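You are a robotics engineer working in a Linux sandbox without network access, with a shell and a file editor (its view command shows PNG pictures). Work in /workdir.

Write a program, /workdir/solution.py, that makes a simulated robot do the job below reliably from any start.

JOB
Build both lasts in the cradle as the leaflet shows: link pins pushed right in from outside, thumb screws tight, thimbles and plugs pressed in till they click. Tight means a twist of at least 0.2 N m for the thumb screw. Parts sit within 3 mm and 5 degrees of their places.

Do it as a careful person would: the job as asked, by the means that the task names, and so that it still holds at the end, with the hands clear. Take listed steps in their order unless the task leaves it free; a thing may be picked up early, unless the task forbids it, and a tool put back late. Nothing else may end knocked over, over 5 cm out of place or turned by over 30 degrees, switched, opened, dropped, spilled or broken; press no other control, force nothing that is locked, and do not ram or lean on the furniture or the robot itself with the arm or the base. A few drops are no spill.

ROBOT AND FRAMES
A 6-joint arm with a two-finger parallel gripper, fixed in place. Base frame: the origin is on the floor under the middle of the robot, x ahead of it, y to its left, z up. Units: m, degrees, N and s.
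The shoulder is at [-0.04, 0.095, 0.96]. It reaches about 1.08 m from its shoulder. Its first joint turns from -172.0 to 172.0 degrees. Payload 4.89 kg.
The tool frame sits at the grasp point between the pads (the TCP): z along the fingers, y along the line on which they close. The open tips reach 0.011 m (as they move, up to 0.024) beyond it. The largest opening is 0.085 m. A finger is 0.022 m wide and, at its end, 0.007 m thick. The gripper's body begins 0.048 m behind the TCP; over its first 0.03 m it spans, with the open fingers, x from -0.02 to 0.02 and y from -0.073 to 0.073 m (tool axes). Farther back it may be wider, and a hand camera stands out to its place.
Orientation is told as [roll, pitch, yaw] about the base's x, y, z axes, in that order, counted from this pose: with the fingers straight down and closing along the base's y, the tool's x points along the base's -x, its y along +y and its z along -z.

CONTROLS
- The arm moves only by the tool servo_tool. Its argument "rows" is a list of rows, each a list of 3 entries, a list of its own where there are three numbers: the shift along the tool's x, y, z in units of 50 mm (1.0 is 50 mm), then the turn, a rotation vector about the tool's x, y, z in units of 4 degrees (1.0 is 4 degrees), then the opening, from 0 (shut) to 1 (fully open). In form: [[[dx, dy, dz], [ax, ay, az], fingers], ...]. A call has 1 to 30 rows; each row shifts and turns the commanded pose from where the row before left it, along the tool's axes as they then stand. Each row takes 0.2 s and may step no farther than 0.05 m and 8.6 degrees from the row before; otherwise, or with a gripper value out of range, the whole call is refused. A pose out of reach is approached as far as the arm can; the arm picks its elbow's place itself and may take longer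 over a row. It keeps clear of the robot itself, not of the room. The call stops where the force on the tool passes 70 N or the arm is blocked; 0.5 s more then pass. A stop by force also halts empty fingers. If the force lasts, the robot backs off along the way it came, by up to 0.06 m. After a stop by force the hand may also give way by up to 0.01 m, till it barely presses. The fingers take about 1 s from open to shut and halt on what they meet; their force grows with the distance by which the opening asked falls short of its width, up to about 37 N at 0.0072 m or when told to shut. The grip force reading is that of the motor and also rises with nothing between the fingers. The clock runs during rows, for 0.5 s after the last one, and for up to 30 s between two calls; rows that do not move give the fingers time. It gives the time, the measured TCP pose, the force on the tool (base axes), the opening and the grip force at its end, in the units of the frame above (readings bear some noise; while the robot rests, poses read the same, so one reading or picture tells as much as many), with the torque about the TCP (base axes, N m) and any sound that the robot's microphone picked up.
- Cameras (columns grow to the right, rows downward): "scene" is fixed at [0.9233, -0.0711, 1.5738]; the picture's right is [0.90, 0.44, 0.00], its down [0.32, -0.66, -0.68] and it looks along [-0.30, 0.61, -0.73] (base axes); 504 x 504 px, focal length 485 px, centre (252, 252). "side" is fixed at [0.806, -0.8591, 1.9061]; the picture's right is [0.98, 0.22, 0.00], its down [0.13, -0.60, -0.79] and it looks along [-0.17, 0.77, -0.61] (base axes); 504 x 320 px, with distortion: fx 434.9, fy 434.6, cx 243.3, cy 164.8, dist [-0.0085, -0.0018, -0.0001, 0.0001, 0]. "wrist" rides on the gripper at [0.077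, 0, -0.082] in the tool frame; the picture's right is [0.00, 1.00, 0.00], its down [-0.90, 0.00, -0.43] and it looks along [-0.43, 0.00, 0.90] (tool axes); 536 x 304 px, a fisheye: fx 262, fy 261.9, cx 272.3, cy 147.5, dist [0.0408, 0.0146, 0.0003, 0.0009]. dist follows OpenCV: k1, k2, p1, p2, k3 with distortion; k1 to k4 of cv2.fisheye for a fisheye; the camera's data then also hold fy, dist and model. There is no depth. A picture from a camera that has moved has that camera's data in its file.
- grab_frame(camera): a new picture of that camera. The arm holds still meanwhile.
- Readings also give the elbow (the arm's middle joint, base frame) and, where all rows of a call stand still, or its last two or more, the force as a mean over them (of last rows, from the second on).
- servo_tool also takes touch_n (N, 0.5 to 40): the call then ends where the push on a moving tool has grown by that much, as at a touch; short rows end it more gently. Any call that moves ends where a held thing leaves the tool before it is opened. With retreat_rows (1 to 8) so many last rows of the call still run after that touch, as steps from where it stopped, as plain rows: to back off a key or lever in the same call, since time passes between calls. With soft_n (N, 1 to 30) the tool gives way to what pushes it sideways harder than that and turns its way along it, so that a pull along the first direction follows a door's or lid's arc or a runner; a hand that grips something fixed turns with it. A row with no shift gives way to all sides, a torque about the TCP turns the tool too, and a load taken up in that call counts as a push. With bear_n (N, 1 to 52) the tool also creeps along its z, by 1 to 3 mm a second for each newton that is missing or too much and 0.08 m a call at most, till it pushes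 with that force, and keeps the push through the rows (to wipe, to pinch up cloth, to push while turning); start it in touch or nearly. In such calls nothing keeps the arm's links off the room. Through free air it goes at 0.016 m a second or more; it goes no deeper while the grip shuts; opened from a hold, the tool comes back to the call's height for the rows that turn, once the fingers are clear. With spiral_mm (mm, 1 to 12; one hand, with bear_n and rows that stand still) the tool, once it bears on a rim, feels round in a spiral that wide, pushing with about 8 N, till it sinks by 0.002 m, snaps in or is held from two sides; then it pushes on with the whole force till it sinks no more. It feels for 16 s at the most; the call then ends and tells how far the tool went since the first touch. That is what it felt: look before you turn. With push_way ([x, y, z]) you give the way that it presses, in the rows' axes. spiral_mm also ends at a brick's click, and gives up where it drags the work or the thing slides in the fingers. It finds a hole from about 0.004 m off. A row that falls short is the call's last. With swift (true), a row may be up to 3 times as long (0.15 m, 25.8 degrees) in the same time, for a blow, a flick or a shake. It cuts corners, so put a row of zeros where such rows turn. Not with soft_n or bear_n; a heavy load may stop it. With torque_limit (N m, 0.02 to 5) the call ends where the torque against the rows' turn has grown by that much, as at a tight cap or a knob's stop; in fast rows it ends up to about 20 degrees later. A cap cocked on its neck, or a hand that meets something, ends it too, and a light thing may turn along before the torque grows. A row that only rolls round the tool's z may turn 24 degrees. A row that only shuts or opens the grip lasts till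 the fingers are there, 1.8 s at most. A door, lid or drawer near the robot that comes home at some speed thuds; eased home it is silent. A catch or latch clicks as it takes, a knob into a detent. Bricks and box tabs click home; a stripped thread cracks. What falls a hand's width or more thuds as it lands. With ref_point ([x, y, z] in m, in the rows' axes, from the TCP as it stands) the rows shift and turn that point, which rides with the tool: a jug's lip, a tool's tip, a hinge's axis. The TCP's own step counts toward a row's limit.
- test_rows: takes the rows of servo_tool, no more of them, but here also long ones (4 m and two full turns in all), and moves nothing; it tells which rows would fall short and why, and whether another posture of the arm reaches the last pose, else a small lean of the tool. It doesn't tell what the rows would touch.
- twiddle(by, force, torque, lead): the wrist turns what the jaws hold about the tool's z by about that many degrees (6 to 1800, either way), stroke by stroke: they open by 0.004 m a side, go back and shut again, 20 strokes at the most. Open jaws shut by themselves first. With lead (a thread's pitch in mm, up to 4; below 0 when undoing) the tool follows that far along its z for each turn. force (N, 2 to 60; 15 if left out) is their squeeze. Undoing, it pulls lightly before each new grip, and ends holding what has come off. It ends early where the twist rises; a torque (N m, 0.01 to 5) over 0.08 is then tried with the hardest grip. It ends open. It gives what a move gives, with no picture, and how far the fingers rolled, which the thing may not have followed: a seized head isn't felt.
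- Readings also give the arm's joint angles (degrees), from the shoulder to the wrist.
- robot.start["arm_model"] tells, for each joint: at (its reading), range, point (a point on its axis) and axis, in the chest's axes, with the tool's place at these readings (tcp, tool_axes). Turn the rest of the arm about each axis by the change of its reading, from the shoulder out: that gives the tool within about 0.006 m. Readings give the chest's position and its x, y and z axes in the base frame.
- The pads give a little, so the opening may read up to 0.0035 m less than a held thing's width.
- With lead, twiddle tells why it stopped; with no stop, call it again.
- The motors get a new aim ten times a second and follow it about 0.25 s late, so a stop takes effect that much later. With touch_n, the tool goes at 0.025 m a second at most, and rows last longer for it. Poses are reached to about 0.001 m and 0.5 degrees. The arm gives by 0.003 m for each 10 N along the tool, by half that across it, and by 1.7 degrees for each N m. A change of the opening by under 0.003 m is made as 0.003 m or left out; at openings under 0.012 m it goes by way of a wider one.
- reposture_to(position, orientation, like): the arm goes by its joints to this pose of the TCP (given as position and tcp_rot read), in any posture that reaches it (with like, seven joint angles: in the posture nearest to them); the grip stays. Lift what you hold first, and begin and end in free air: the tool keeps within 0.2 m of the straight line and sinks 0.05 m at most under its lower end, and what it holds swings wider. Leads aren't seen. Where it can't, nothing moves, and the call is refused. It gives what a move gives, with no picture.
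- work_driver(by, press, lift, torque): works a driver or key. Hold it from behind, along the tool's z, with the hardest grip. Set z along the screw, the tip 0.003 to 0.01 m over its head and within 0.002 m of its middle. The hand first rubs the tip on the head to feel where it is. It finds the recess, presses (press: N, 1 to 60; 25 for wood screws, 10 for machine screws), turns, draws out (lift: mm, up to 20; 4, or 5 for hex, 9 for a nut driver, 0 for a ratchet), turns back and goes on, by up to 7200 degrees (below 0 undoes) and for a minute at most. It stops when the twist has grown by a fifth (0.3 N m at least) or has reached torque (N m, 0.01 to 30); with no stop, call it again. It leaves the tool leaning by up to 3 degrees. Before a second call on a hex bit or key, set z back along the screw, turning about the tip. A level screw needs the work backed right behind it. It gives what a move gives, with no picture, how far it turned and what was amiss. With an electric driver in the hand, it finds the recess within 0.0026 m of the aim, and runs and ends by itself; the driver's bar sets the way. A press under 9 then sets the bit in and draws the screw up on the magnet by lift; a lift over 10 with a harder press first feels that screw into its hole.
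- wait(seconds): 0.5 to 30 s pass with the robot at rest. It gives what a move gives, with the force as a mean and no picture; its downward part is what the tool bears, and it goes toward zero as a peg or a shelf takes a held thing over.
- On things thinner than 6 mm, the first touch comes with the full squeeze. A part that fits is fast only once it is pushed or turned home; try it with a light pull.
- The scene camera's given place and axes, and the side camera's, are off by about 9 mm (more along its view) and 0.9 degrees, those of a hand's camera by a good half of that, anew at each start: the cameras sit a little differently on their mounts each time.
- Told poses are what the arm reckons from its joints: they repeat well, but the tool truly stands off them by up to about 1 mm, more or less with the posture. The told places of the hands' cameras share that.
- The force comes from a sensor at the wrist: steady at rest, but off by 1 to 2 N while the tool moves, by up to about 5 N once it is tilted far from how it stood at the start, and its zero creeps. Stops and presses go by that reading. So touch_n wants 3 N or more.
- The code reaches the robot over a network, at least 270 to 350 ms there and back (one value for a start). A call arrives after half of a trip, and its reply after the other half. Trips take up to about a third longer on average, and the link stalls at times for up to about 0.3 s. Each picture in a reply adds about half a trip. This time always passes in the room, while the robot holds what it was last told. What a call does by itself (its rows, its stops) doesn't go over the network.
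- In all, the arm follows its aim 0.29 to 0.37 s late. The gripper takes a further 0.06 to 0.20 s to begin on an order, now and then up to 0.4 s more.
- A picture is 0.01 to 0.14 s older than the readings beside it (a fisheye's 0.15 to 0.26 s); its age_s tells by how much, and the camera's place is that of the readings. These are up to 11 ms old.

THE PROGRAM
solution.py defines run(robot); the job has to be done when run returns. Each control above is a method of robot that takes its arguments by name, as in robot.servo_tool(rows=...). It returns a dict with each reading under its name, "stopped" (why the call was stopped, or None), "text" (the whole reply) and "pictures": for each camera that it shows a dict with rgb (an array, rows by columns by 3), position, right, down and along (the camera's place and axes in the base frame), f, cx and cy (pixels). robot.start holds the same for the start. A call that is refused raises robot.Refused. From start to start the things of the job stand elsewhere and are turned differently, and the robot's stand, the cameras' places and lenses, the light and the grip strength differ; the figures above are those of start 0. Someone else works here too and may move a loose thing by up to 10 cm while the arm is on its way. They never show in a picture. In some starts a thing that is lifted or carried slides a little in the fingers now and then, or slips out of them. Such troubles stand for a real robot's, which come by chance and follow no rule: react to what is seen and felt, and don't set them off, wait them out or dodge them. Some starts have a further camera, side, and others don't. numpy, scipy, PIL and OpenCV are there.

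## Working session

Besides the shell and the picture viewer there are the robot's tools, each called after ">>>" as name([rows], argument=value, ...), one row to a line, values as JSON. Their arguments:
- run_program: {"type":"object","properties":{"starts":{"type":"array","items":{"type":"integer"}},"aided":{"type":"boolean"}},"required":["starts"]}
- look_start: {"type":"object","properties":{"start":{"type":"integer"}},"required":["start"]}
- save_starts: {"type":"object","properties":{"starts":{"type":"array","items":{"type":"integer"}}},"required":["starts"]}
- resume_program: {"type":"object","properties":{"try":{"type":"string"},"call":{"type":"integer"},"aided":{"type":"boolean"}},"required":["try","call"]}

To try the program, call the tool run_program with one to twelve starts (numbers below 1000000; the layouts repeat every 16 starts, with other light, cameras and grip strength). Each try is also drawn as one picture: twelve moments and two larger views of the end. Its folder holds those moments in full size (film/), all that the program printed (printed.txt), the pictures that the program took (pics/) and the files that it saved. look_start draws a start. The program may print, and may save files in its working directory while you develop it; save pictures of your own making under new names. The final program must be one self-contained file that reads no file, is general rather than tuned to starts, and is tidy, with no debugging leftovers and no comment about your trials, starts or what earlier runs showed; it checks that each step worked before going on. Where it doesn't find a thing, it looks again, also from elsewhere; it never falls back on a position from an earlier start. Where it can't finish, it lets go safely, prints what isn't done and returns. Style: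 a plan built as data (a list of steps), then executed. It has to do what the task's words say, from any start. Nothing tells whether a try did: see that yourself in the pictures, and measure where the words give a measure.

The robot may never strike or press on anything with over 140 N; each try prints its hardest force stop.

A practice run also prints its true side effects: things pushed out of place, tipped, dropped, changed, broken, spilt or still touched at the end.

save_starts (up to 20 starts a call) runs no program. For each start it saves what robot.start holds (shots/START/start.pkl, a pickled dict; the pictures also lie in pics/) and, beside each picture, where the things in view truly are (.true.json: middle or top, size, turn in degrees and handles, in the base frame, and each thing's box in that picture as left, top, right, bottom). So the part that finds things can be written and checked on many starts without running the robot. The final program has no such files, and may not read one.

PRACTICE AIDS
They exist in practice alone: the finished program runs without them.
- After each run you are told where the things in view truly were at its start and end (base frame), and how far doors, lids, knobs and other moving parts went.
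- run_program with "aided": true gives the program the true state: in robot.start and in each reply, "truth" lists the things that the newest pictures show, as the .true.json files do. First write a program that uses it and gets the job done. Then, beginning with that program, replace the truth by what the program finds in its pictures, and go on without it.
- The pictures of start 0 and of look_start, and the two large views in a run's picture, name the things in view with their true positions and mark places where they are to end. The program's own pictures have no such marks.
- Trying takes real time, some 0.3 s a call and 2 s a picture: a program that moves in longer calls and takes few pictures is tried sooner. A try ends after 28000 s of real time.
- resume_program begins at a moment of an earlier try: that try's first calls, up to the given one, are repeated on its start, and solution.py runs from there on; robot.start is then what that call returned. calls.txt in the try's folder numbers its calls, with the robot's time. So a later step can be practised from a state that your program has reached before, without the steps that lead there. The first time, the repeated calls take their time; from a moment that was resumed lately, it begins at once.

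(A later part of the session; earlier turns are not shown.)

```bash
cd /workdir; ls; ls src dev; wc -l src/*.py; cat build.sh; cat lg.sh
```

```text
__pycache__
build.sh
dev
lg.sh
pics
runs
shots
solution.py
src
src_v1
start0
dev:
_all.py
arm0.py
arm1.py
cal0.py
cal6.py
calb0.py
calb6.py
carve.pkl
carve.py
cradles.pkl
ex1.py
ex10.py
ex2.py
ex3.py
ex4.py
ex5.py
ex6.py
ex7.py
ex8.py
ex9.py
fit0.py
fitshape.py
geo.py
he0.npy
he6.npy
lab.py
lib.py
probes.py
rect.py
sh.py
shape0.py
shape_cone.pkl
shape_fore.pkl
shape_heel.pkl
slides.py
spy.py
survey0.pkl
survey6.pkl
t1.py
t10.py
t11.py
t12.py
t13.py
t14.py
t14b.py
t15.py
t16.py
t17.py
t2.py
t20.py
t21.py
t22.py
t3.py
t30.py
t31.py
t4.py
t40.py
t41.py
t42.py
t43.py
t44.py
t5.py
t6.py
t7.py
t8.py
t9.py
tr.py
trace.py
view.py
x1.py
x2.py

src:
a_geometry.py
b_shapes.py
c_vision.py
d_hand.py
e_bench.py
f_grips.py
g_handling.py
h_job.py
i_run.py
   97 src/a_geometry.py
  249 src/b_shapes.py
  423 src/c_vision.py
  149 src/d_hand.py
  258 src/e_bench.py
  152 src/f_grips.py
  205 src/g_handling.py
  134 src/h_job.py
   52 src/i_run.py
 1719 total
#!/bin/bash
# build.sh [dev files...]
cd /workdir
cat src/[a-z]_*.py > solution.py
for f in "$@"; do cat dev/$f >> solution.py; done
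python -m py_compile solution.py && wc -l solution.py
#!/bin/bash
# lg.sh run_dir from_pattern : compact log
sed -n "/$2/,\$p" /workdir/runs/$1/log.txt | grep -v "\] picture" | sed 's/mean force: \[[^]]*\]//; s/ servo / /; s/the force on the tool changed by as much as was asked; the commanded pose now lies where it stopped/TOUCH/; s/the force on the tool changed by as much as was asked; the commanded pose now lies on[^/]*/TOUCH2/; s/ M=\[[^]]*\]//; s/stopped in row/row/; s/, /,/g; s/  */ /g' | cut -c1-${3:-230}
```

```bash
cd /workdir; cat src/a_geometry.py src/b_shapes.py
```

```text
"""Builds a pair of shoe lasts in their cradle, in the order of the leaflet.

The things are found by fitting their known shapes to the hand camera's pictures.
Lengths are in metres, angles in degrees; the tables of shapes are in millimetres.
"""
import contextlib
import copy
import functools
import itertools
import math
import re
from collections import Counter
from dataclasses import dataclass

import cv2
import numpy as np
from scipy.spatial.transform import Rotation

MM = 1e-3
BENCH_Z = 0.74
X, Y, Z = np.eye(3)
FINGERS_DOWN = np.diag([-1.0, 1.0, -1.0, 1.0])


class Trouble(Exception):
    """A step did not work."""


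# ---------------------------------------------------------------- frames

def frame(p=(0, 0, 0), yaw=0.0, pitch=0.0, roll=0.0):
    T = np.eye(4)
    T[:3, :3] = Rotation.from_euler("xyz", [roll, pitch, yaw], degrees=True).as_matrix()
    T[:3, 3] = p
    return T


def mm(x=0.0, y=0.0, z=0.0, **turns):
    return frame((x * MM, y * MM, z * MM), **turns)


def nudge(v):
    """The frame of a shift in mm and a rotation vector in degrees."""
    T = np.eye(4)
    T[:3, :3] = cv2.Rodrigues(np.radians(np.asarray(v[3:6], float)))[0]
    T[:3, 3] = np.asarray(v[:3]) * MM
    return T


def spin(turn):
    """The frame of a rotation vector in degrees."""
    return nudge(np.r_[0, 0, 0, turn])


def offset(A, B):
    """Where B stands in A: the shift in mm and the rotation vector in degrees."""
    D = inv(A) @ B
    return np.r_[D[:3, 3] / MM, Rotation.from_matrix(D[:3, :3]).as_rotvec(degrees=True)]


def inv(T):
    U = np.eye(4)
    U[:3, :3] = T[:3, :3].T
    U[:3, 3] = -T[:3, :3].T @ T[:3, 3]
    return U


def apply(T, points):
    return np.asarray(points, float) @ T[:3, :3].T + T[:3, 3]


def shifted(T, by):
    U = T.copy()
    U[:3, 3] += by
    return U


def heading(T):
    return math.degrees(math.atan2(T[1, 0], T[0, 0]))


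def angle(a, b):
    return np.degrees(np.arccos(np.clip((a * b).sum(-1), -1, 1)))


def unit(v):
    return v / (np.linalg.norm(v, axis=-1, keepdims=True) + 1e-12)


def wrap(turn):
    return (turn + 180.0) % 360.0 - 180.0


def norm(v):
    return float(np.linalg.norm(v))


# ---------------------------------------------------------------- shapes

# A last's frame lies on the sole, in the joint between heel part and forepart, x towards the toe.
# Each row is a cross-section: x, its middle's y, its height, and its half widths at LEVELS of that height.
LEVELS = np.array([0, 0.12, 0.3, 0.5, 0.7, 0.88, 1.0])
RIGHT_FOREPART = [
    (0, 0, 50, 21.5, 24.4, 25.1, 25.0, 24.0, 22.5, 21.1),
    (12, 0, 50, 23.3, 25.9, 26.5, 26.2, 25.0, 23.6, 22.3),
    (28, 0, 50, 26.8, 29.2, 30.0, 29.4, 27.7, 26.3, 24.2),
    (45, 0.4, 50, 31.9, 34.8, 35.5, 34.6, 32.6, 29.2, 26.3),
    (57, 0.7, 50, 36.0, 39.1, 39.4, 38.0, 34.5, 30.3, 27.0),
    (66, 1.0, 50, 37.6, 40.4, 40.6, 38.9, 35.0, 29.1, 24.2),
    (66.2, 1.0, 56.9, 37.6, 40.6, 40.5, 38.0, 32.3, 24.1, 13.3),
    (80, 1.7, 50.8, 37.4, 40.0, 39.8, 37.7, 31.6, 22.1, 12.2),
    (95, 2.5, 45.4, 36.4, 38.6, 38.4, 36.3, 30.3, 20.3, 11.9),
    (110, 3.5, 40.9, 31.6, 34.3, 34.6, 33.0, 28.0, 19.5, 11.9),
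    (124, 4.6, 34.8, 24.8, 28.1, 28.6, 28.0, 25.0, 19.7, 13.3),
    (136, 5.6, 32.3, 14.8, 18.8, 21.3, 21.1, 18.8, 14.2, 6.8),
    (144, 6.4, 26.5, 5.1, 8.0, 12.4, 13.6, 12.7, 9.9, 4.2),
    (148.8, 7.0, 20.4, 0.3, 0.6, 3.1, 4.8, 4.2, 3.7, 2.0)]
HEEL_PART = [
    (-93.5, 0, 63.8, 0.5, 5.2, 7.6, 7.5, 6.2, 4.8, 1.0),
    (-92, 0, 73.2, 1.4, 10.7, 11.1, 9.5, 7.7, 6.6, 5.2),
    (-86, 0, 90, 16.6, 18.6, 18.4, 16.2, 12.9, 10.4, 9.1),
    (-78, 0, 95, 20.0, 23.5, 23.3, 20.6, 16.2, 12.6, 10.9),
    (-68, 0, 95, 23.4, 26.7, 26.4, 23.7, 18.5, 15.1, 12.9),
    (-55, 0, 95, 24.0, 27.7, 27.5, 24.5, 19.5, 15.4, 13.4),
    (-40, 0, 95, 24.3, 28.2, 27.8, 25.0, 19.6, 15.4, 13.4),
    (-39.8, 0, 50, 24.3, 27.0, 28.4, 28.0, 26.8, 25.7, 23.9),
    (-26, 0, 50, 23.6, 26.2, 27.6, 26.9, 26.1, 24.8, 23.6),
    (-12, 0, 50, 22.4, 24.7, 26.0, 26.0, 24.8, 23.3, 22.3),
    (0, 0, 50, 21.5, 23.7, 25.3, 25.1, 24.0, 22.4, 21.2)]
CONE_BLOCK = [
    (0, 0, 45, 23.8, 22.7, 20.4, 18.3, 16.3, 14.5, 13.3),
    (15, 0, 45, 23.2, 21.7, 19.7, 18.0, 16.0, 14.9, 12.9),
    (30, 0, 44.2, 21.7, 20.5, 19.0, 17.5, 16.3, 14.3, 12.5),
    (42, 0, 43.2, 21.2, 20.5, 19.6, 18.2, 16.2, 13.8, 12.2),
    (54, 0, 38.3, 22.5, 22.0, 20.8, 18.3, 16.0, 13.9, 12.2),
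    (66, 0, 31.0, 23.9, 23.3, 21.1, 19.0, 16.8, 14.3, 11.1),
    (76, 0, 25.4, 25.0, 24.0, 22.3, 20.2, 17.5, 13.8, 9.6),
    (76.2, 0, 16.5, 25.1, 24.2, 23.0, 21.8, 20.6, 18.4, 17.0),
    (88, 0, 15.7, 26.6, 26.0, 24.3, 21.8, 19.4, 17.3, 14.7),
    (97, 0, 11.8, 26.5, 25.5, 23.5, 21.5, 18.1, 14.6, 12.3),
    (105.5, 0, 7.3, 23.8, 23.3, 20.9, 18.4, 15.8, 12.5, 10.1)]

# A colour is a weighting of white-balanced red, green and blue, and the least share of the
# brightest of the three that it has on the thing.
GREEN = (-0.8, 1.0, -0.2), 0.17
WOOD = (1.0, -0.2, -0.8), 0.17
YELLOW = (0.0, 1.0, -1.35), 0.25
BRASS = (0.0, 0.5, -1.0), 0.1
DARK = (-0.5, -0.3, -0.2), None
HOLE = (0.0, -1.0, 0.0), None
STEEL = None, None  # mirrors what is round it, so any edge may be its own


class Shape:
    """A closed mesh through rings of corners, with the rims of its dark holes and slots."""

    def __init__(self, rings, colour, marks=()):
        rings = np.asarray(rings, float) * MM
        count, m = rings.shape[:2]
        self.colour, self.corners, self.ring = colour, rings.reshape(-1, 3), m
        faces = []
        for i in range(count - 1):
            for k in range(m):
                a, b = i * m + k, i * m + (k + 1) % m
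                c, d = b + m, a + m
                faces += [(a, b, c), (a, c, d)] if k < m // 2 else [(a, b, d), (b, c, d)]
        last = (count - 1) * m
        for k in range(1, m - 1):
            faces += [(0, k + 1, k), (last, last + k, last + k + 1)]
        self.faces = np.array(faces)
        sides = {}
        for f, face in enumerate(faces):
            for k in range(3):
                sides.setdefault(tuple(sorted((face[k], face[k - 1]))), []).extend((f, face[k - 2]))
        self.edges = np.array([ends + tuple(beside) for ends, beside in sides.items()])
        self.base = self.corners[self.faces[:, 0]]
        self.side1, self.side2 = (self.corners[self.faces[:, k]] - self.base for k in (1, 2))
        self.normals = np.cross(self.side1, self.side2)
        self.marks = [np.vstack(column) for column in zip(*marks)]
        self.middle = (self.corners.min(0) + self.corners.max(0)) / 2
        self.radius = np.linalg.norm(self.corners - self.middle, axis=1).max()
        self.skin = self._skin()

    def _skin(self, gap=5 * MM):
        """Points all over the surface."""
        points = []
        for a, u, v in zip(self.base, self.side1, self.side2):
            n = math.ceil(max(norm(u), norm(v)) / gap)
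            i, j = np.nonzero(np.add.outer(np.arange(n + 1), np.arange(n + 1)) <= n)
            points.append(a + np.outer(i, u) / n + np.outer(j, v) / n)
        points = np.vstack(points)
        return points[np.unique(np.round(points / (0.8 * gap)), axis=0, return_index=True)[1]]

    def hit(self, eye, rays):
        """The multiple of each ray at which it first meets the shape."""
        s = eye - self.base
        det = -(rays @ self.normals.T)
        det[np.abs(det) < 1e-15] = 1e-15
        u, v = rays @ np.cross(self.side2, s).T / det, rays @ np.cross(s, self.side1).T / det
        t = (s * self.normals).sum(1) / det
        return np.where((u >= 0) & (v >= 0) & (u + v <= 1) & (t > 0), t, np.inf).min(1)

    def outline(self, eye):
        """Points of the outline seen from eye, with the way along it and the way out of it."""
        if self.colour is None:
            return np.zeros((3, 0, 3))
        front = ((eye - self.base) * self.normals).sum(1) > 0
        edges = self.edges[front[self.edges[:, 2]] != front[self.edges[:, 4]]]
        along = self.corners[edges[:, 1]] - self.corners[edges[:, 0]]
        lengths = np.linalg.norm(along, axis=1)
        counts = np.floor(lengths / (0.015 * norm(eye - self.middle)) + 0.7).astype(int)
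        share = np.concatenate([np.zeros(0)] + [(np.arange(n) + 0.5) / n for n in counts if n])
        edges, along = np.repeat(edges, counts, 0), np.repeat(along, counts, 0)
        points = self.corners[edges[:, 0]] + share[:, None] * along
        out = unit(np.cross(along, points - eye))
        out *= -np.sign(((self.corners[edges[:, 3]] - points) * out).sum(1))[:, None]
        free = np.isinf(self.hit(eye, points + 0.4 * MM * out - eye))
        return points[free], unit(along[free]), out[free]

    def rims(self, eye):
        """Like outline, for the rims of the holes and slots that face eye."""
        if not self.marks:
            return np.zeros((3, 0, 3))
        points, along, out, facing = self.marks
        seen = ((unit(eye - points) * facing).sum(1) > 0.45) & (self.hit(eye, points - eye) > 0.96)
        return points[seen], along[seen], out[seen]


def loft(sections, mirror=1):
    rings = []
    for x, middle, height, *half in sections:
        y = mirror * middle + np.r_[half, -np.array(half[::-1])]
        rings.append(np.c_[np.full(len(y), x), y, height * np.r_[LEVELS, LEVELS[::-1]]])
    return rings


def turned(profile, sides=20):
    """Rings about z for a list of (z, radius)."""
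    a = np.arange(sides) * 2 * np.pi / sides
    return [np.c_[r * np.cos(a), r * np.sin(a), np.full(sides, z)] for z, r in profile]


def slab(length, width, low, high, corner, bevel=0.1):
    rings = []
    for z, less in ((low, 0), (high - bevel, 0), (high, bevel)):
        a, b = length / 2 - less, width / 2 - less
        half = [(a, corner - b), (a, b - corner), (a - corner, b), (corner - a, b)]
        rings.append([(x, y, z) for x, y in half + [(-x, -y) for x, y in half]])
    return rings


def hole(middle, radius, facing=Z):
    a = np.linspace(0, 2 * np.pi, max(12, int(4 * radius)), endpoint=False)
    out = np.outer(np.cos(a), X) + np.outer(np.sin(a), np.cross(facing, X))
    return (np.array(middle) + radius * out) * MM, np.cross(facing, out), out, np.tile(facing, (len(a), 1))


def slot(end):
    """The rims of the link plate's slot, from the joint to its end."""
    way = np.sign(end)
    points = [(x, y, 50) for y in (3.5, -3.5) for x in np.linspace(4 * way, end - 3 * way, 8)]
    points += [(end, y, 50) for y in (-1, 0, 1)]
    out = np.array([Y] * 8 + [-Y] * 8 + [way * X] * 3)
    return np.array(points) * MM, np.cross(Z, out), out, np.tile(Z, (len(out), 1))


def pad(side):
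    """The end of a finger, with the rims of its black face."""
    points = [(x, 0, 0) for x in np.linspace(-9, 9, 10)] + [(-11, 0, z) for z in np.linspace(-24, -2, 12)]
    out = np.array([Z] * 10 + [-X] * 12)
    rims = np.array(points) * MM, np.cross(Y, out), out, np.tile(unit(X - Z), (len(out), 1))
    return Shape([[(x, side * y, z) for x, y in ((11, 0), (11, 7), (-11, 7), (-11, 0))] for z in (-38, 0)], None, [rims])


LEFT, RIGHT = 1, -1
PIN_X, PIN_Z, SCREW_X, PLUG_X, PLUG_Y, THIMBLE_X = 17.5, 35.0, 45.7, 104.6, -3.1, -60.8
CONE_X, CONE_HOLE_X, SHELF_Z, CRADLE_Z = -39.5, 85.2, 50.0, 8.0
JOINT_X, LAST_Y, THREAD_PITCH = -27.5, 60.0, 1.25


def forepart(side):
    return Shape(loft(RIGHT_FOREPART, -side), GREEN, [
        slot(29.3), hole((SCREW_X, 0, 50), 4.0), hole((PLUG_X, PLUG_Y * side, 39), 4.1),
        hole((PIN_X, 25.8, PIN_Z), 3.4, Y), hole((PIN_X, -25.8, PIN_Z), 3.4, -Y)])


SHAPES = {
    "cradle": Shape(slab(290, 250, -CRADLE_Z, 0, 2, 1.3), DARK),
    "tray": Shape(slab(150, 150, 0, 22, 2), WOOD),
    "left forepart": forepart(LEFT),
    "right forepart": forepart(RIGHT),
    "heel part": Shape(loft(HEEL_PART), GREEN, [
        slot(-29.3), hole((THIMBLE_X, 0, 95), 7.2),
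        hole((-PIN_X, 24.4, PIN_Z), 3.4, Y), hole((-PIN_X, -24.4, PIN_Z), 3.4, -Y)]),
    "cone block": Shape(loft(CONE_BLOCK), GREEN, [hole((CONE_HOLE_X, 0, 15.9), 4.4)]),
    # The frame of a piece of hardware lies in the middle of its top, or of its head's end.
    "link plate": Shape(apply(frame((0, 0, -22), roll=90), slab(58, 44, -3, 3, 1.8)), STEEL,
                        [hole((x, y, -31), 3.0, Y * np.sign(y)) for x in (-PIN_X, PIN_X) for y in (-3, 3)]),
    "link pin": Shape(apply(frame(pitch=-90), turned([(-61, 2.2), (-60, 2.75), (-13.1, 2.75), (-13, 6.3), (-12, 7), (-1, 7), (0, 6.3)])), STEEL),
    "thumb screw": Shape(turned([(-57, 3.5), (-56, 4), (-35.1, 4), (-35, 7), (-13.1, 7), (-13, 13), (-0.7, 13), (0, 12.4)]), BRASS),
    "thimble": Shape(turned([(-36, 6.8), (-6.1, 6.8), (-6, 10.5), (0, 10.5)]), STEEL),
    "peg": Shape(turned([(0, 4), (16, 4), (20, 2)], 8), STEEL),
    "plug": Shape(turned([(-22, 4), (-12.1, 4), (-12, 8), (-1, 8), (0, 7)]), YELLOW),
}

WOODEN = ("left forepart", "right forepart", "heel part", "cone block")
ROUND = {"link pin": X, "thumb screw": Z, "thimble": Z, "plug": Z}
FLAT = ("cradle", "tray")
OPEN_PADS = [(pad(side), mm(0, 42.6 * side, 11)) for side in (1, -1)]

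PEGS = [(-93, 28), (-93, -28), (-93, 93), (-93, -93), (-61, 27.5), (-61, -27.5), (-61, 93.3), (-61, -93.3),
        (12.6, 21), (12.6, -21), (12.6, 99.2), (12.6, -99.2), (83, 16.6), (83, -16.6), (82.6, 96.8), (82.6, -96.8),
        (-128, 56.4), (-127.6, -64)]

# What each tray holds, and where.
IN_TRAY = [("link plate", mm(-30.3, -49, 54)), ("link pin", mm(-67.3, 1.5, 33.8)),
           ("link pin", mm(-67.3, 47.6, 33.8)), ("thumb screw", mm(45, 45, 62.3)),
           ("thimble", mm(45, -2, 42)), ("plug", mm(45, -47, 34))]


PARTS = Counter(WOODEN + ("heel part", "cone block") + 2 * tuple(kind for kind, _ in IN_TRAY))


@dataclass(eq=False)
class Thing:
    kind: str
    T: np.ndarray
    tray: "Thing" = None
    in_tray: np.ndarray = None
    unsure: bool = False  # set down in an unusual way and not seen since
    built: bool = False
    side: int = 0

    @property
    def shape(self):
        return SHAPES[self.kind]

    @property
    def middle(self):
        return apply(self.T, self.shape.middle)

    @property
    def corners(self):
        return apply(self.T, self.shape.corners)
```

```bash
cd /workdir; cat src/c_vision.py
```

```text
# ---------------------------------------------------------------- pictures

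class View:
    """A picture with its camera. mount is the camera's true frame in its told one."""

    def __init__(self, picture, white=(1, 1, 1), mount=np.eye(4), tool=None):
        axes = np.array([picture["right"], picture["down"], picture["along"]], float).T
        self.told = frame(picture["position"])
        self.told[:3, :3] = Rotation.from_matrix(axes).as_matrix()
        self.T, self.tool = self.told @ mount, tool
        self.focal = np.array([picture["f"], picture.get("fy", picture["f"])])
        self.centre = np.array([picture["cx"], picture["cy"]])
        self.fisheye = picture.get("model") == "fisheye"
        self.dist = np.r_[picture.get("dist", []), np.zeros(5)]
        self.rgb = (picture["rgb"] / np.asarray(white, float)).astype(np.float32)
        self.hidden, self.blockers = np.zeros(self.rgb.shape[:2], np.uint8), []

    def pixels(self, Q):
        """Where points given in the camera's frame show."""
        r = np.hypot(Q[..., 0], Q[..., 1]) + 1e-12
        t, k = np.arctan2(r, Q[..., 2]), self.dist
        t = t if self.fisheye else np.tan(np.minimum(t, 1.2))
        s = t * t
        bent = t * (1 + s * (k[0] + s * (k[1] + (s * (k[2] + s * k[3]) if self.fisheye else 0))))
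        return Q[..., :2] * (bent / r)[..., None] * self.focal + self.centre

    def project(self, points):
        return self.pixels(apply(inv(self.T), points))

    def shows(self, uv, margin=4):
        size = np.array(self.hidden.shape[::-1])
        at = np.clip(np.round(uv), 0, size - 1).astype(int)
        return ((uv >= margin) & (uv < size - margin)).all(-1) & (self.hidden[at[..., 1], at[..., 0]] == 0)

    def sample(self, uv):
        flat = np.atleast_3d(uv.T).T.astype(np.float32)
        found = cv2.remap(self.rgb, flat, None, cv2.INTER_CUBIC, borderMode=cv2.BORDER_REPLICATE)
        return found.reshape(uv.shape[:-1] + (3,))

    def without(self, bodies):
        """The view, less what the convex hulls of these sets of points cover."""
        twin = copy.copy(self)
        twin.hidden = self.hidden.copy()
        for points in bodies:
            cv2.fillConvexPoly(twin.hidden, cv2.convexHull(np.round(self.project(points)).astype(np.int32)), 1)
        return twin

    def behind(self, things):
        """The view, less what these things stand in front of."""
        twin = copy.copy(self)
        twin.blockers = [(thing.shape, inv(thing.T) @ self.T) for thing in things]
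        return twin

    def sees(self, Q):
        """Whether the way to points given in the camera's frame is free."""
        free = np.ones(len(Q), bool)
        for shape, camera in self.blockers:
            free &= shape.hit(camera[:3, 3], Q @ camera[:3, :3].T) > 0.995
        return free

    def silhouette(self, shape, T):
        rings = np.round(16 * self.project(apply(T, shape.corners))).astype(np.int32).reshape(-1, shape.ring, 2)
        mask = np.zeros_like(self.hidden)
        for k in range(len(rings) - 1):
            cv2.fillConvexPoly(mask, cv2.convexHull(rings[k:k + 2].reshape(-1, 2)), 1, shift=4)
        return mask

    def close_up(self, point, cell, half):
        """The part of the view round a point, as a plain camera that is aimed at it would show it."""
        twin, way = copy.copy(self), point - self.T[:3, 3]
        right = unit(np.cross(self.T[:3, 1], way))
        twin.T = frame(self.T[:3, 3])
        twin.T[:3, :3] = np.array([right, np.cross(unit(way), right), unit(way)]).T
        twin.fisheye, twin.dist, twin.focal, twin.centre = False, np.zeros(5), norm(way) / cell, half
        gx, gy = np.meshgrid(*[np.arange(-half, half + 1) * cell] * 2)
        uv = self.project(apply(twin.T, np.dstack([gx, gy, np.full(gx.shape, norm(way))])))
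        twin.rgb, twin.hidden = self.sample(uv), np.uint8(~self.shows(uv, 1))
        return twin

    def unmasked(self):
        twin = copy.copy(self)
        twin.hidden = np.zeros_like(self.hidden)
        return twin


def has_colour(rgb, colour):
    weights, least = colour
    return rgb @ np.float32(weights) > least * (rgb.max(-1) + 10)


SLOPE = np.float32([[1, 2, 2, 1.5, 0, -1.5, -2, -2, -1]])


@dataclass
class Edges:
    """Points of a shape and the edges found for them in one view."""
    points: np.ndarray
    found: np.ndarray
    across: np.ndarray
    sought: int


def find_edges(view, seen, curve, colour, reach):
    """Looks across a curve of a shape, up to reach pixels, for where its colour ends."""
    points, along, out = curve
    uv, ahead, aside = (view.pixels(apply(seen, points + 0.1 * MM * way)) for way in (0, along, out))
    along = unit(ahead - uv)
    across = along[:, ::-1] * (1, -1)
    across *= np.sign(((aside - uv) * across).sum(1))[:, None]
    shown = view.shows(uv) & view.shows(uv + 3 * across) & view.shows(uv - 3 * across) & view.sees(apply(seen, points))
    points, uv, along, across = points[shown], uv[shown], along[shown], across[shown]
    if not len(points):
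        return Edges(points, uv, across, 0)
    steps = np.arange(-reach - 3, reach + 3.1, 0.5)
    line = uv[:, None] + steps[:, None] * across[:, None]
    rgb = sum(view.sample(line + k * along[:, None]) for k in (-1, 0, 1)) / 3
    if colour is STEEL:
        drop = np.linalg.norm(cv2.filter2D(np.log(np.abs(rgb) + 12), -1, SLOPE), axis=-1)
        fits = drop[:, 6:-6] > 0.5
    else:
        value = rgb @ np.float32(colour[0])
        drop, inner, outer = cv2.filter2D(value, -1, SLOPE), value[:, :-12], value[:, 12:]
        fits = inner > 0.65 * outer if colour[1] is None else has_colour(rgb[:, :-12], colour) & (outer < 0.4 * inner)
    merit = np.where(fits, drop[:, 6:-6], 0) * np.exp(-0.5 * (steps[6:-6] / reach) ** 2)
    rows, i = np.arange(len(uv)), merit.argmax(1) + 6
    good = merit[rows, i - 6] > 0
    for _ in range(3):
        i = np.clip(i + (drop[rows, i + 1] > drop[rows, i]) - (drop[rows, i - 1] > drop[rows, i]), 2, len(steps) - 3)
    a, b, c = drop[rows, i - 1], drop[rows, i], drop[rows, i + 1]
    good &= (b >= a) & (b >= c)
    at = steps[i] + 0.25 * (a - c) / np.minimum(a - 2 * b + c, -1e-6)
    return Edges(points[good], (uv + at[:, None] * across)[good], across[good], len(uv))


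@dataclass
class Fit:
    values: np.ndarray
    support: float
    error: float
    count: int
    doubt: np.ndarray
    T: np.ndarray = None
    share: float = 0.0


def fit(sights, spread, reach):
    """Finds the values at which shapes lie best on the edges in the pictures.

    sights(values) lists (view, shape, the shape's frame in the camera's); the values are
    expected within spread of zero, and the edges within reach pixels.
    """
    spread = np.asarray(spread, float)
    values, free = np.zeros(len(spread)), np.flatnonzero(spread)
    reaches = [reach]
    while reaches[-1] > 2:
        reaches.append(max(2, int(reaches[-1] * 0.65)))
    for reach in reaches + [2]:
        edges = []
        for k, (view, shape, seen) in enumerate(sights(values)):
            eye = inv(seen)[:3, 3]
            edges.append((k, 0.1, find_edges(view, seen, shape.outline(eye), shape.colour, reach)))
            edges.append((k, 0.28, find_edges(view, seen, shape.rims(eye), HOLE, min(reach, 4))))

        def misses(v):
            now = sights(v)
            return np.concatenate([((now[k][0].pixels(apply(now[k][2], e.points)) - e.found) * e.across).sum(1) - shrink
                                   for k, shrink, e in edges])

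        miss = misses(values)
        slopes = np.stack([(misses(values + 0.01 * step) - miss) / 0.01 for step in np.eye(len(values))[free]], 1)
        change, prior = np.zeros(len(free)), np.diag(spread[free] ** -2.0)
        for _ in range(6):
            weights = 0.5 / (1 + ((miss + slopes @ change) / (0.25 * reach)) ** 2)
            normal = (slopes.T * weights) @ slopes + prior
            change = -np.linalg.solve(normal, (slopes.T * weights) @ miss + prior @ values[free])
        values[free] += change
    miss = np.abs(miss + slopes @ change)
    doubt = np.zeros(len(spread))
    doubt[free] = np.sqrt(np.diag(np.linalg.inv(normal)))
    sought = sum(e.sought for _, _, e in edges)
    return Fit(values, (miss < 1.2).sum() / max(sought, 1), float(np.minimum(miss, 1.5).mean()) if len(miss) else 9.0,
               int((miss < 1.2).sum()), doubt)


ON_BENCH = (30, 30, 0, 0, 0, 20)


def locate(shape, T, views, spread=ON_BENCH, reach=10):
    """Refines the frame T of a shape; spread tells how far it may shift and turn about the shape's middle."""
    about, back = T @ frame(shape.middle), frame(-shape.middle)
    cameras = [inv(view.T) for view in views]

    def sights(v):
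        now = about @ nudge(v) @ back
        return [(view, shape, camera @ now) for view, camera in zip(views, cameras)]

    result = fit(sights, spread, reach)
    result.T = about @ nudge(result.values) @ back
    return result


class Chart:
    """A grid over the bench, seen from above."""
    CELL = 0.005

    def __init__(self, T, half_x, half_y):
        self.T = T
        self.x, self.y = np.meshgrid(np.arange(-half_x, half_x, self.CELL), np.arange(-half_y, half_y, self.CELL))

    def points(self, z):
        return apply(self.T, np.dstack([self.x, self.y, z + np.zeros(self.x.shape)]))

    def cells(self, points):
        """The rows and columns over which points lie."""
        at = np.round((apply(inv(self.T), points)[..., 1::-1] - (self.y[0, 0], self.x[0, 0])) / self.CELL).astype(int)
        return tuple(np.moveaxis(np.clip(at, 0, np.array(self.x.shape) - 1), -1, 0))

    def look(self, view, z):
        """The colours that a view shows at height z, and where it shows any."""
        uv = view.project(self.points(z))
        return view.sample(uv), view.shows(uv, 1)

    def stencil(self, outline, yaw, size):
        mask = np.zeros((size, size), np.uint8)
        corners = apply(frame(yaw=yaw), outline)[:, :2] / self.CELL + size // 2
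        cv2.fillConvexPoly(mask, cv2.convexHull(np.round(corners * 16).astype(np.int32)), 1, shift=4)
        return mask

    def search(self, layers, yaws, count, apart, rim_weight):
        """The best places for outlines on maps, as (score, frame); layers lists (map, outline)."""
        size = 2 * int(max(np.abs(outline).max() for _, outline in layers) * 1.45 / self.CELL) + 9
        scores = []
        for yaw in yaws:
            total, area = 0, 0
            for chart, outline in layers:
                inside = self.stencil(outline, yaw, size)
                rim = cv2.dilate(inside, np.ones((7, 7))) - cv2.dilate(inside, np.ones((3, 3)))
                total += cv2.filter2D(np.float32(chart), -1, np.float32(inside - rim * rim_weight * inside.sum() / rim.sum()),
                                      borderType=cv2.BORDER_CONSTANT)
                area += inside.sum()
            scores.append(total / area)
        scores, found = np.array(scores), []
        for _ in range(count):
            k, j, i = np.unravel_index(scores.argmax(), scores.shape)
            found.append((scores[k, j, i], self.T @ frame((self.x[j, i], self.y[j, i], 0), yaws[k])))
            near = np.hypot(self.x - self.x[j, i], self.y - self.y[j, i]) < apart
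            scores[np.abs(wrap(yaws - yaws[k])) < 50] -= 9 * near
        return found


def cradle_candidates(view):
    """Places within reach where a view shows a dark plate of the cradle's size on a light bench."""
    chart = Chart(frame((0, 0, BENCH_Z + CRADLE_Z * MM)), 1.15, 1.15)
    rgb, shown = chart.look(view, 0)
    grey, level = rgb.mean(-1), np.percentile(view.rgb.mean(-1), 75)
    plain = rgb.max(-1) - rgb.min(-1) < 0.16 * level
    dark = plain & (grey < 0.58 * level) & (grey > 0.15 * level)
    light = grey > 0.72 * level
    radius = np.hypot(chart.x, chart.y)
    marks = shown * (radius > 0.3) * (radius < 1.12) * (1.0 * dark - 1.0 * light)
    found = chart.search([(marks, SHAPES["cradle"].corners)], np.arange(-90.0, 90, 5), 3, 0.15, 1.0)
    toes_away = [(score, T if T[:3, 0] @ T[:3, 3] > 0 else T @ frame(yaw=180)) for score, T in found]
    return [(score, T) for score, T in toes_away if score > 0.7]


def bench_white(view, cradle):
    """The tint of the bench in a strip round the cradle."""
    chart = Chart(cradle, 0.19, 0.17)
    rgb, shown = chart.look(view, -CRADLE_Z * MM)
    rgb = rgb[shown & ((abs(chart.x) > 0.165) | (abs(chart.y) > 0.145))]
    tint = np.median(rgb[rgb.min(1) > np.median(rgb.min(1))], 0)
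    return tint / tint.mean()


def calibrate(views, cradle):
    """Fits the hand camera's mount and the cradle's frame together to views of the cradle and the open fingers."""
    tool = np.mean([inv(view.told) @ view.tool for view in views], 0)
    bare = [view.unmasked() for view in views]

    def sights(v):
        back, plate = inv(nudge(v[:6])), cradle @ nudge(v[6:])
        return ([(view, SHAPES["cradle"], back @ inv(view.told) @ plate) for view in views]
                + [(view, shape, back @ tool @ T) for view in bare for shape, T in OPEN_PADS])

    result = fit(sights, (8, 8, 10, 1.5, 1.5, 1.5, 20, 20, 1.5, 0.3, 0.3, 5), 16)
    result.T = cradle @ nudge(result.values[6:] * (1, 1, 1, 0, 0, 1))
    return result


def coloured_share(shape, T, views):
    """How much of a shape at T the views show in its colour."""
    points = apply(T, shape.middle + 0.85 * (shape.skin[::5] - shape.middle))
    hits = []
    for view in views:
        uv = view.project(points)
        hits += list(has_colour(view.sample(uv), shape.colour)[view.shows(uv)])
    return np.mean(hits) if hits else 0.0


def overlap(shape, T, other, U):
    """The share of a shape's surface that lies over another's ground plan."""
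    plan = cv2.convexHull(np.float32(apply(U, other.corners)[:, :2] / MM))
    points = apply(T, shape.skin[::9])[:, :2] / MM
    return np.mean([cv2.pointPolygonTest(plan, tuple(p), False) > 0 for p in points])


def search(kind, views, chart, count):
    """The likeliest places of a shape that stands on the bench, as fits, the best first."""
    shape = SHAPES[kind]
    top, layers = shape.corners[:, 2].max(), []
    for z in top * np.array([0.9] if kind == "tray" else [0.15, 0.45, 0.75]):
        looks = [chart.look(view, z) for view in views]
        seen = sum(shown for _, shown in looks)
        coloured = sum(shown & has_colour(rgb, shape.colour) for rgb, shown in looks)
        layers.append(((coloured / (seen + 0.1)) ** 3, shape.skin[shape.skin[:, 2] > z] - shape.middle * (1, 1, 0)))
    yaws = np.arange(0.0, 90 if kind == "tray" else 360, 7.5)
    fits = []
    for score, T in chart.search(layers, yaws, count, 0.04, 0.4):
        if score > 0.15:
            result = locate(shape, T @ frame(-shape.middle * (1, 1, 0)), views, reach=7)
            result.share = coloured_share(shape, result.T, views)
            fits.append(result)
    return sorted(fits, key=lambda f: -f.support * f.share)


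# ---------------------------------------------------------------- things that have fallen

def contours(image, faint):
    """For each pixel, how clear an edge it lies on, as a vector at twice the edge's angle."""
    image = cv2.GaussianBlur(image, (0, 0), 0.7)
    gx, gy = (np.atleast_3d(cv2.Sobel(image, -1, *order, scale=0.125)) for order in ((1, 0), (0, 1)))
    xx, yy, xy = (gx * gx).sum(-1), (gy * gy).sum(-1), (gx * gy).sum(-1)
    return np.dstack([xx - yy, 2 * xy]) / (xx + yy + faint ** 2)[..., None]


def unexplained(view, colour, things):
    """What the known things do not account for in a view: two maps of edges, and one of a colour."""
    edges, tint = contours(np.log(np.abs(view.rgb) + 12), 0.06), np.zeros(view.hidden.shape)
    if colour is STEEL:
        edges[has_colour(cv2.blur(view.rgb, (2, 2)), GREEN)] = 0
    else:
        tint += 2 * has_colour(view.rgb, colour) - 1
    for thing in things:
        mask = view.silhouette(thing.shape, thing.T)
        wide, core = (grow(mask, np.ones((3, 3))) > 0 for grow in (cv2.dilate, cv2.erode))
        alike = (thing.kind in WOODEN) == (colour is GREEN) and thing.kind not in FLAT
        edges[wide if alike else wide & ~core] *= 0.3
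        if thing.kind not in FLAT:
            tint[wide & (alike | (tint < 0))] = 0
    return np.float32(np.dstack([edges, tint]) * (cv2.dilate(view.hidden, np.ones((5, 5))) == 0)[..., None])


def oddness(points, views, colour, things):
    """How much of what the known things do not account for the views show at a grid of points."""
    total, seen = 0, 0
    for view in views:
        signs, uv = unexplained(view, colour, things), view.project(points)
        odd = signs[..., 0] ** 2 + signs[..., 1] ** 2 if colour is STEEL else np.maximum(signs[..., 2], 0)
        weight = view.shows(uv) / np.linalg.norm(points - view.T[:3, 3], axis=-1) ** 2
        total, seen = total + weight * cv2.remap(cv2.blur(odd, (3, 3)), np.float32(uv), None, cv2.INTER_LINEAR), seen + weight
    return total / (seen + 1)


def attitudes(kind):
    """Turns of a shape, evenly spread, that differ in its looks."""
    if kind in ROUND:
        axis, count, rolls = ROUND[kind], 450, [0]
    elif kind in WOODEN:
        axis, count, rolls = Z, 110, range(0, 360, 20)
    else:
        axis, count, rolls = Y, 240, range(0, 180, 12)
    return [frame(yaw=137.508 * k, pitch=math.degrees(math.acos(1 - (2 * k + 1) / count))) @ frame(yaw=roll) @ spin(90 * np.cross(axis, Z))
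            for k in range(count // 2 if axis is Y else count) for roll in rolls]


def guesses(kind, point, views, things, turns):
    """For each turn of a shape its likeliest frame near a point, as (score, frame), the best first."""
    shape = SHAPES[kind]
    cell, half = max(shape.radius / 20, 0.9 * MM), 22
    slack = int(max(0.8 * shape.radius, 0.022) / cell)
    shifts = np.mgrid[(slice(-slack, slack + 1),) * 3].reshape(3, -1).T * cell
    shifts = shifts[np.linalg.norm(shifts, axis=1) < slack * cell]
    sights = []
    for view in views:
        wide = view.close_up(point, cell, half + slack + 3)
        column, row = np.round(wide.project(point + shifts) - half).astype(int).T
        sights.append((view.close_up(point, cell, half), unexplained(wide, shape.colour, things), row * (2 * slack + 7) + column))
    found = []
    for turn in turns:
        T, scores = frame(point) @ turn @ frame(-shape.middle), 0
        for small, signs, at in sights:
            mask = np.float32(small.silhouette(shape, T))
            rim = contours(mask, 0.2)
            pattern = np.dstack([rim / np.hypot(*rim.T).sum(), mask / mask.sum()])
            scores = scores + cv2.matchTemplate(signs, pattern, cv2.TM_CCORR).ravel()[at] / len(sights)
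        scores[shifts[:, 2] + apply(T, shape.corners)[:, 2].min() < BENCH_Z - 3 * cell] = -1
        found.append((scores.max(), shifted(T, shifts[scores.argmax()])))
    return sorted(found, key=lambda pair: -pair[0])


def levelled(shape, T):
    """T, laid exactly on one of the shape's flat sides if it nearly lies so."""
    up = T[:3, np.abs(T[2, :3]).argmax()]
    up = up * np.sign(up[2])
    if angle(up, Z) > 4.5:
        return T
    middle = apply(T, shape.middle)
    return frame(middle) @ spin(angle(up, Z) * unit(np.cross(up, Z))) @ frame(-middle) @ T


def fit_lying(kind, frames, views, things):
    """The best of the fits that start from some frames, with the shape free to lie in any way."""
    shape, middle = SHAPES[kind], apply(frames[0], SHAPES[kind].middle)
    near = [thing for thing in things if norm(thing.middle - middle) < thing.shape.radius + 0.1]
    views = [view.behind(near) for view in views]
    if kind == "link plate":
        frames = frames + [T @ mm(z=-44, roll=180) for T in frames]
    fits = [locate(shape, T, views, (5, 5, 5, 10, 10, 10), 10 if kind in WOODEN else 4) for T in frames]
    best = max(fits, key=lambda result: result.count * result.support ** 2)
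    best.T = best.T if kind in ROUND else levelled(shape, best.T)
    return best
```

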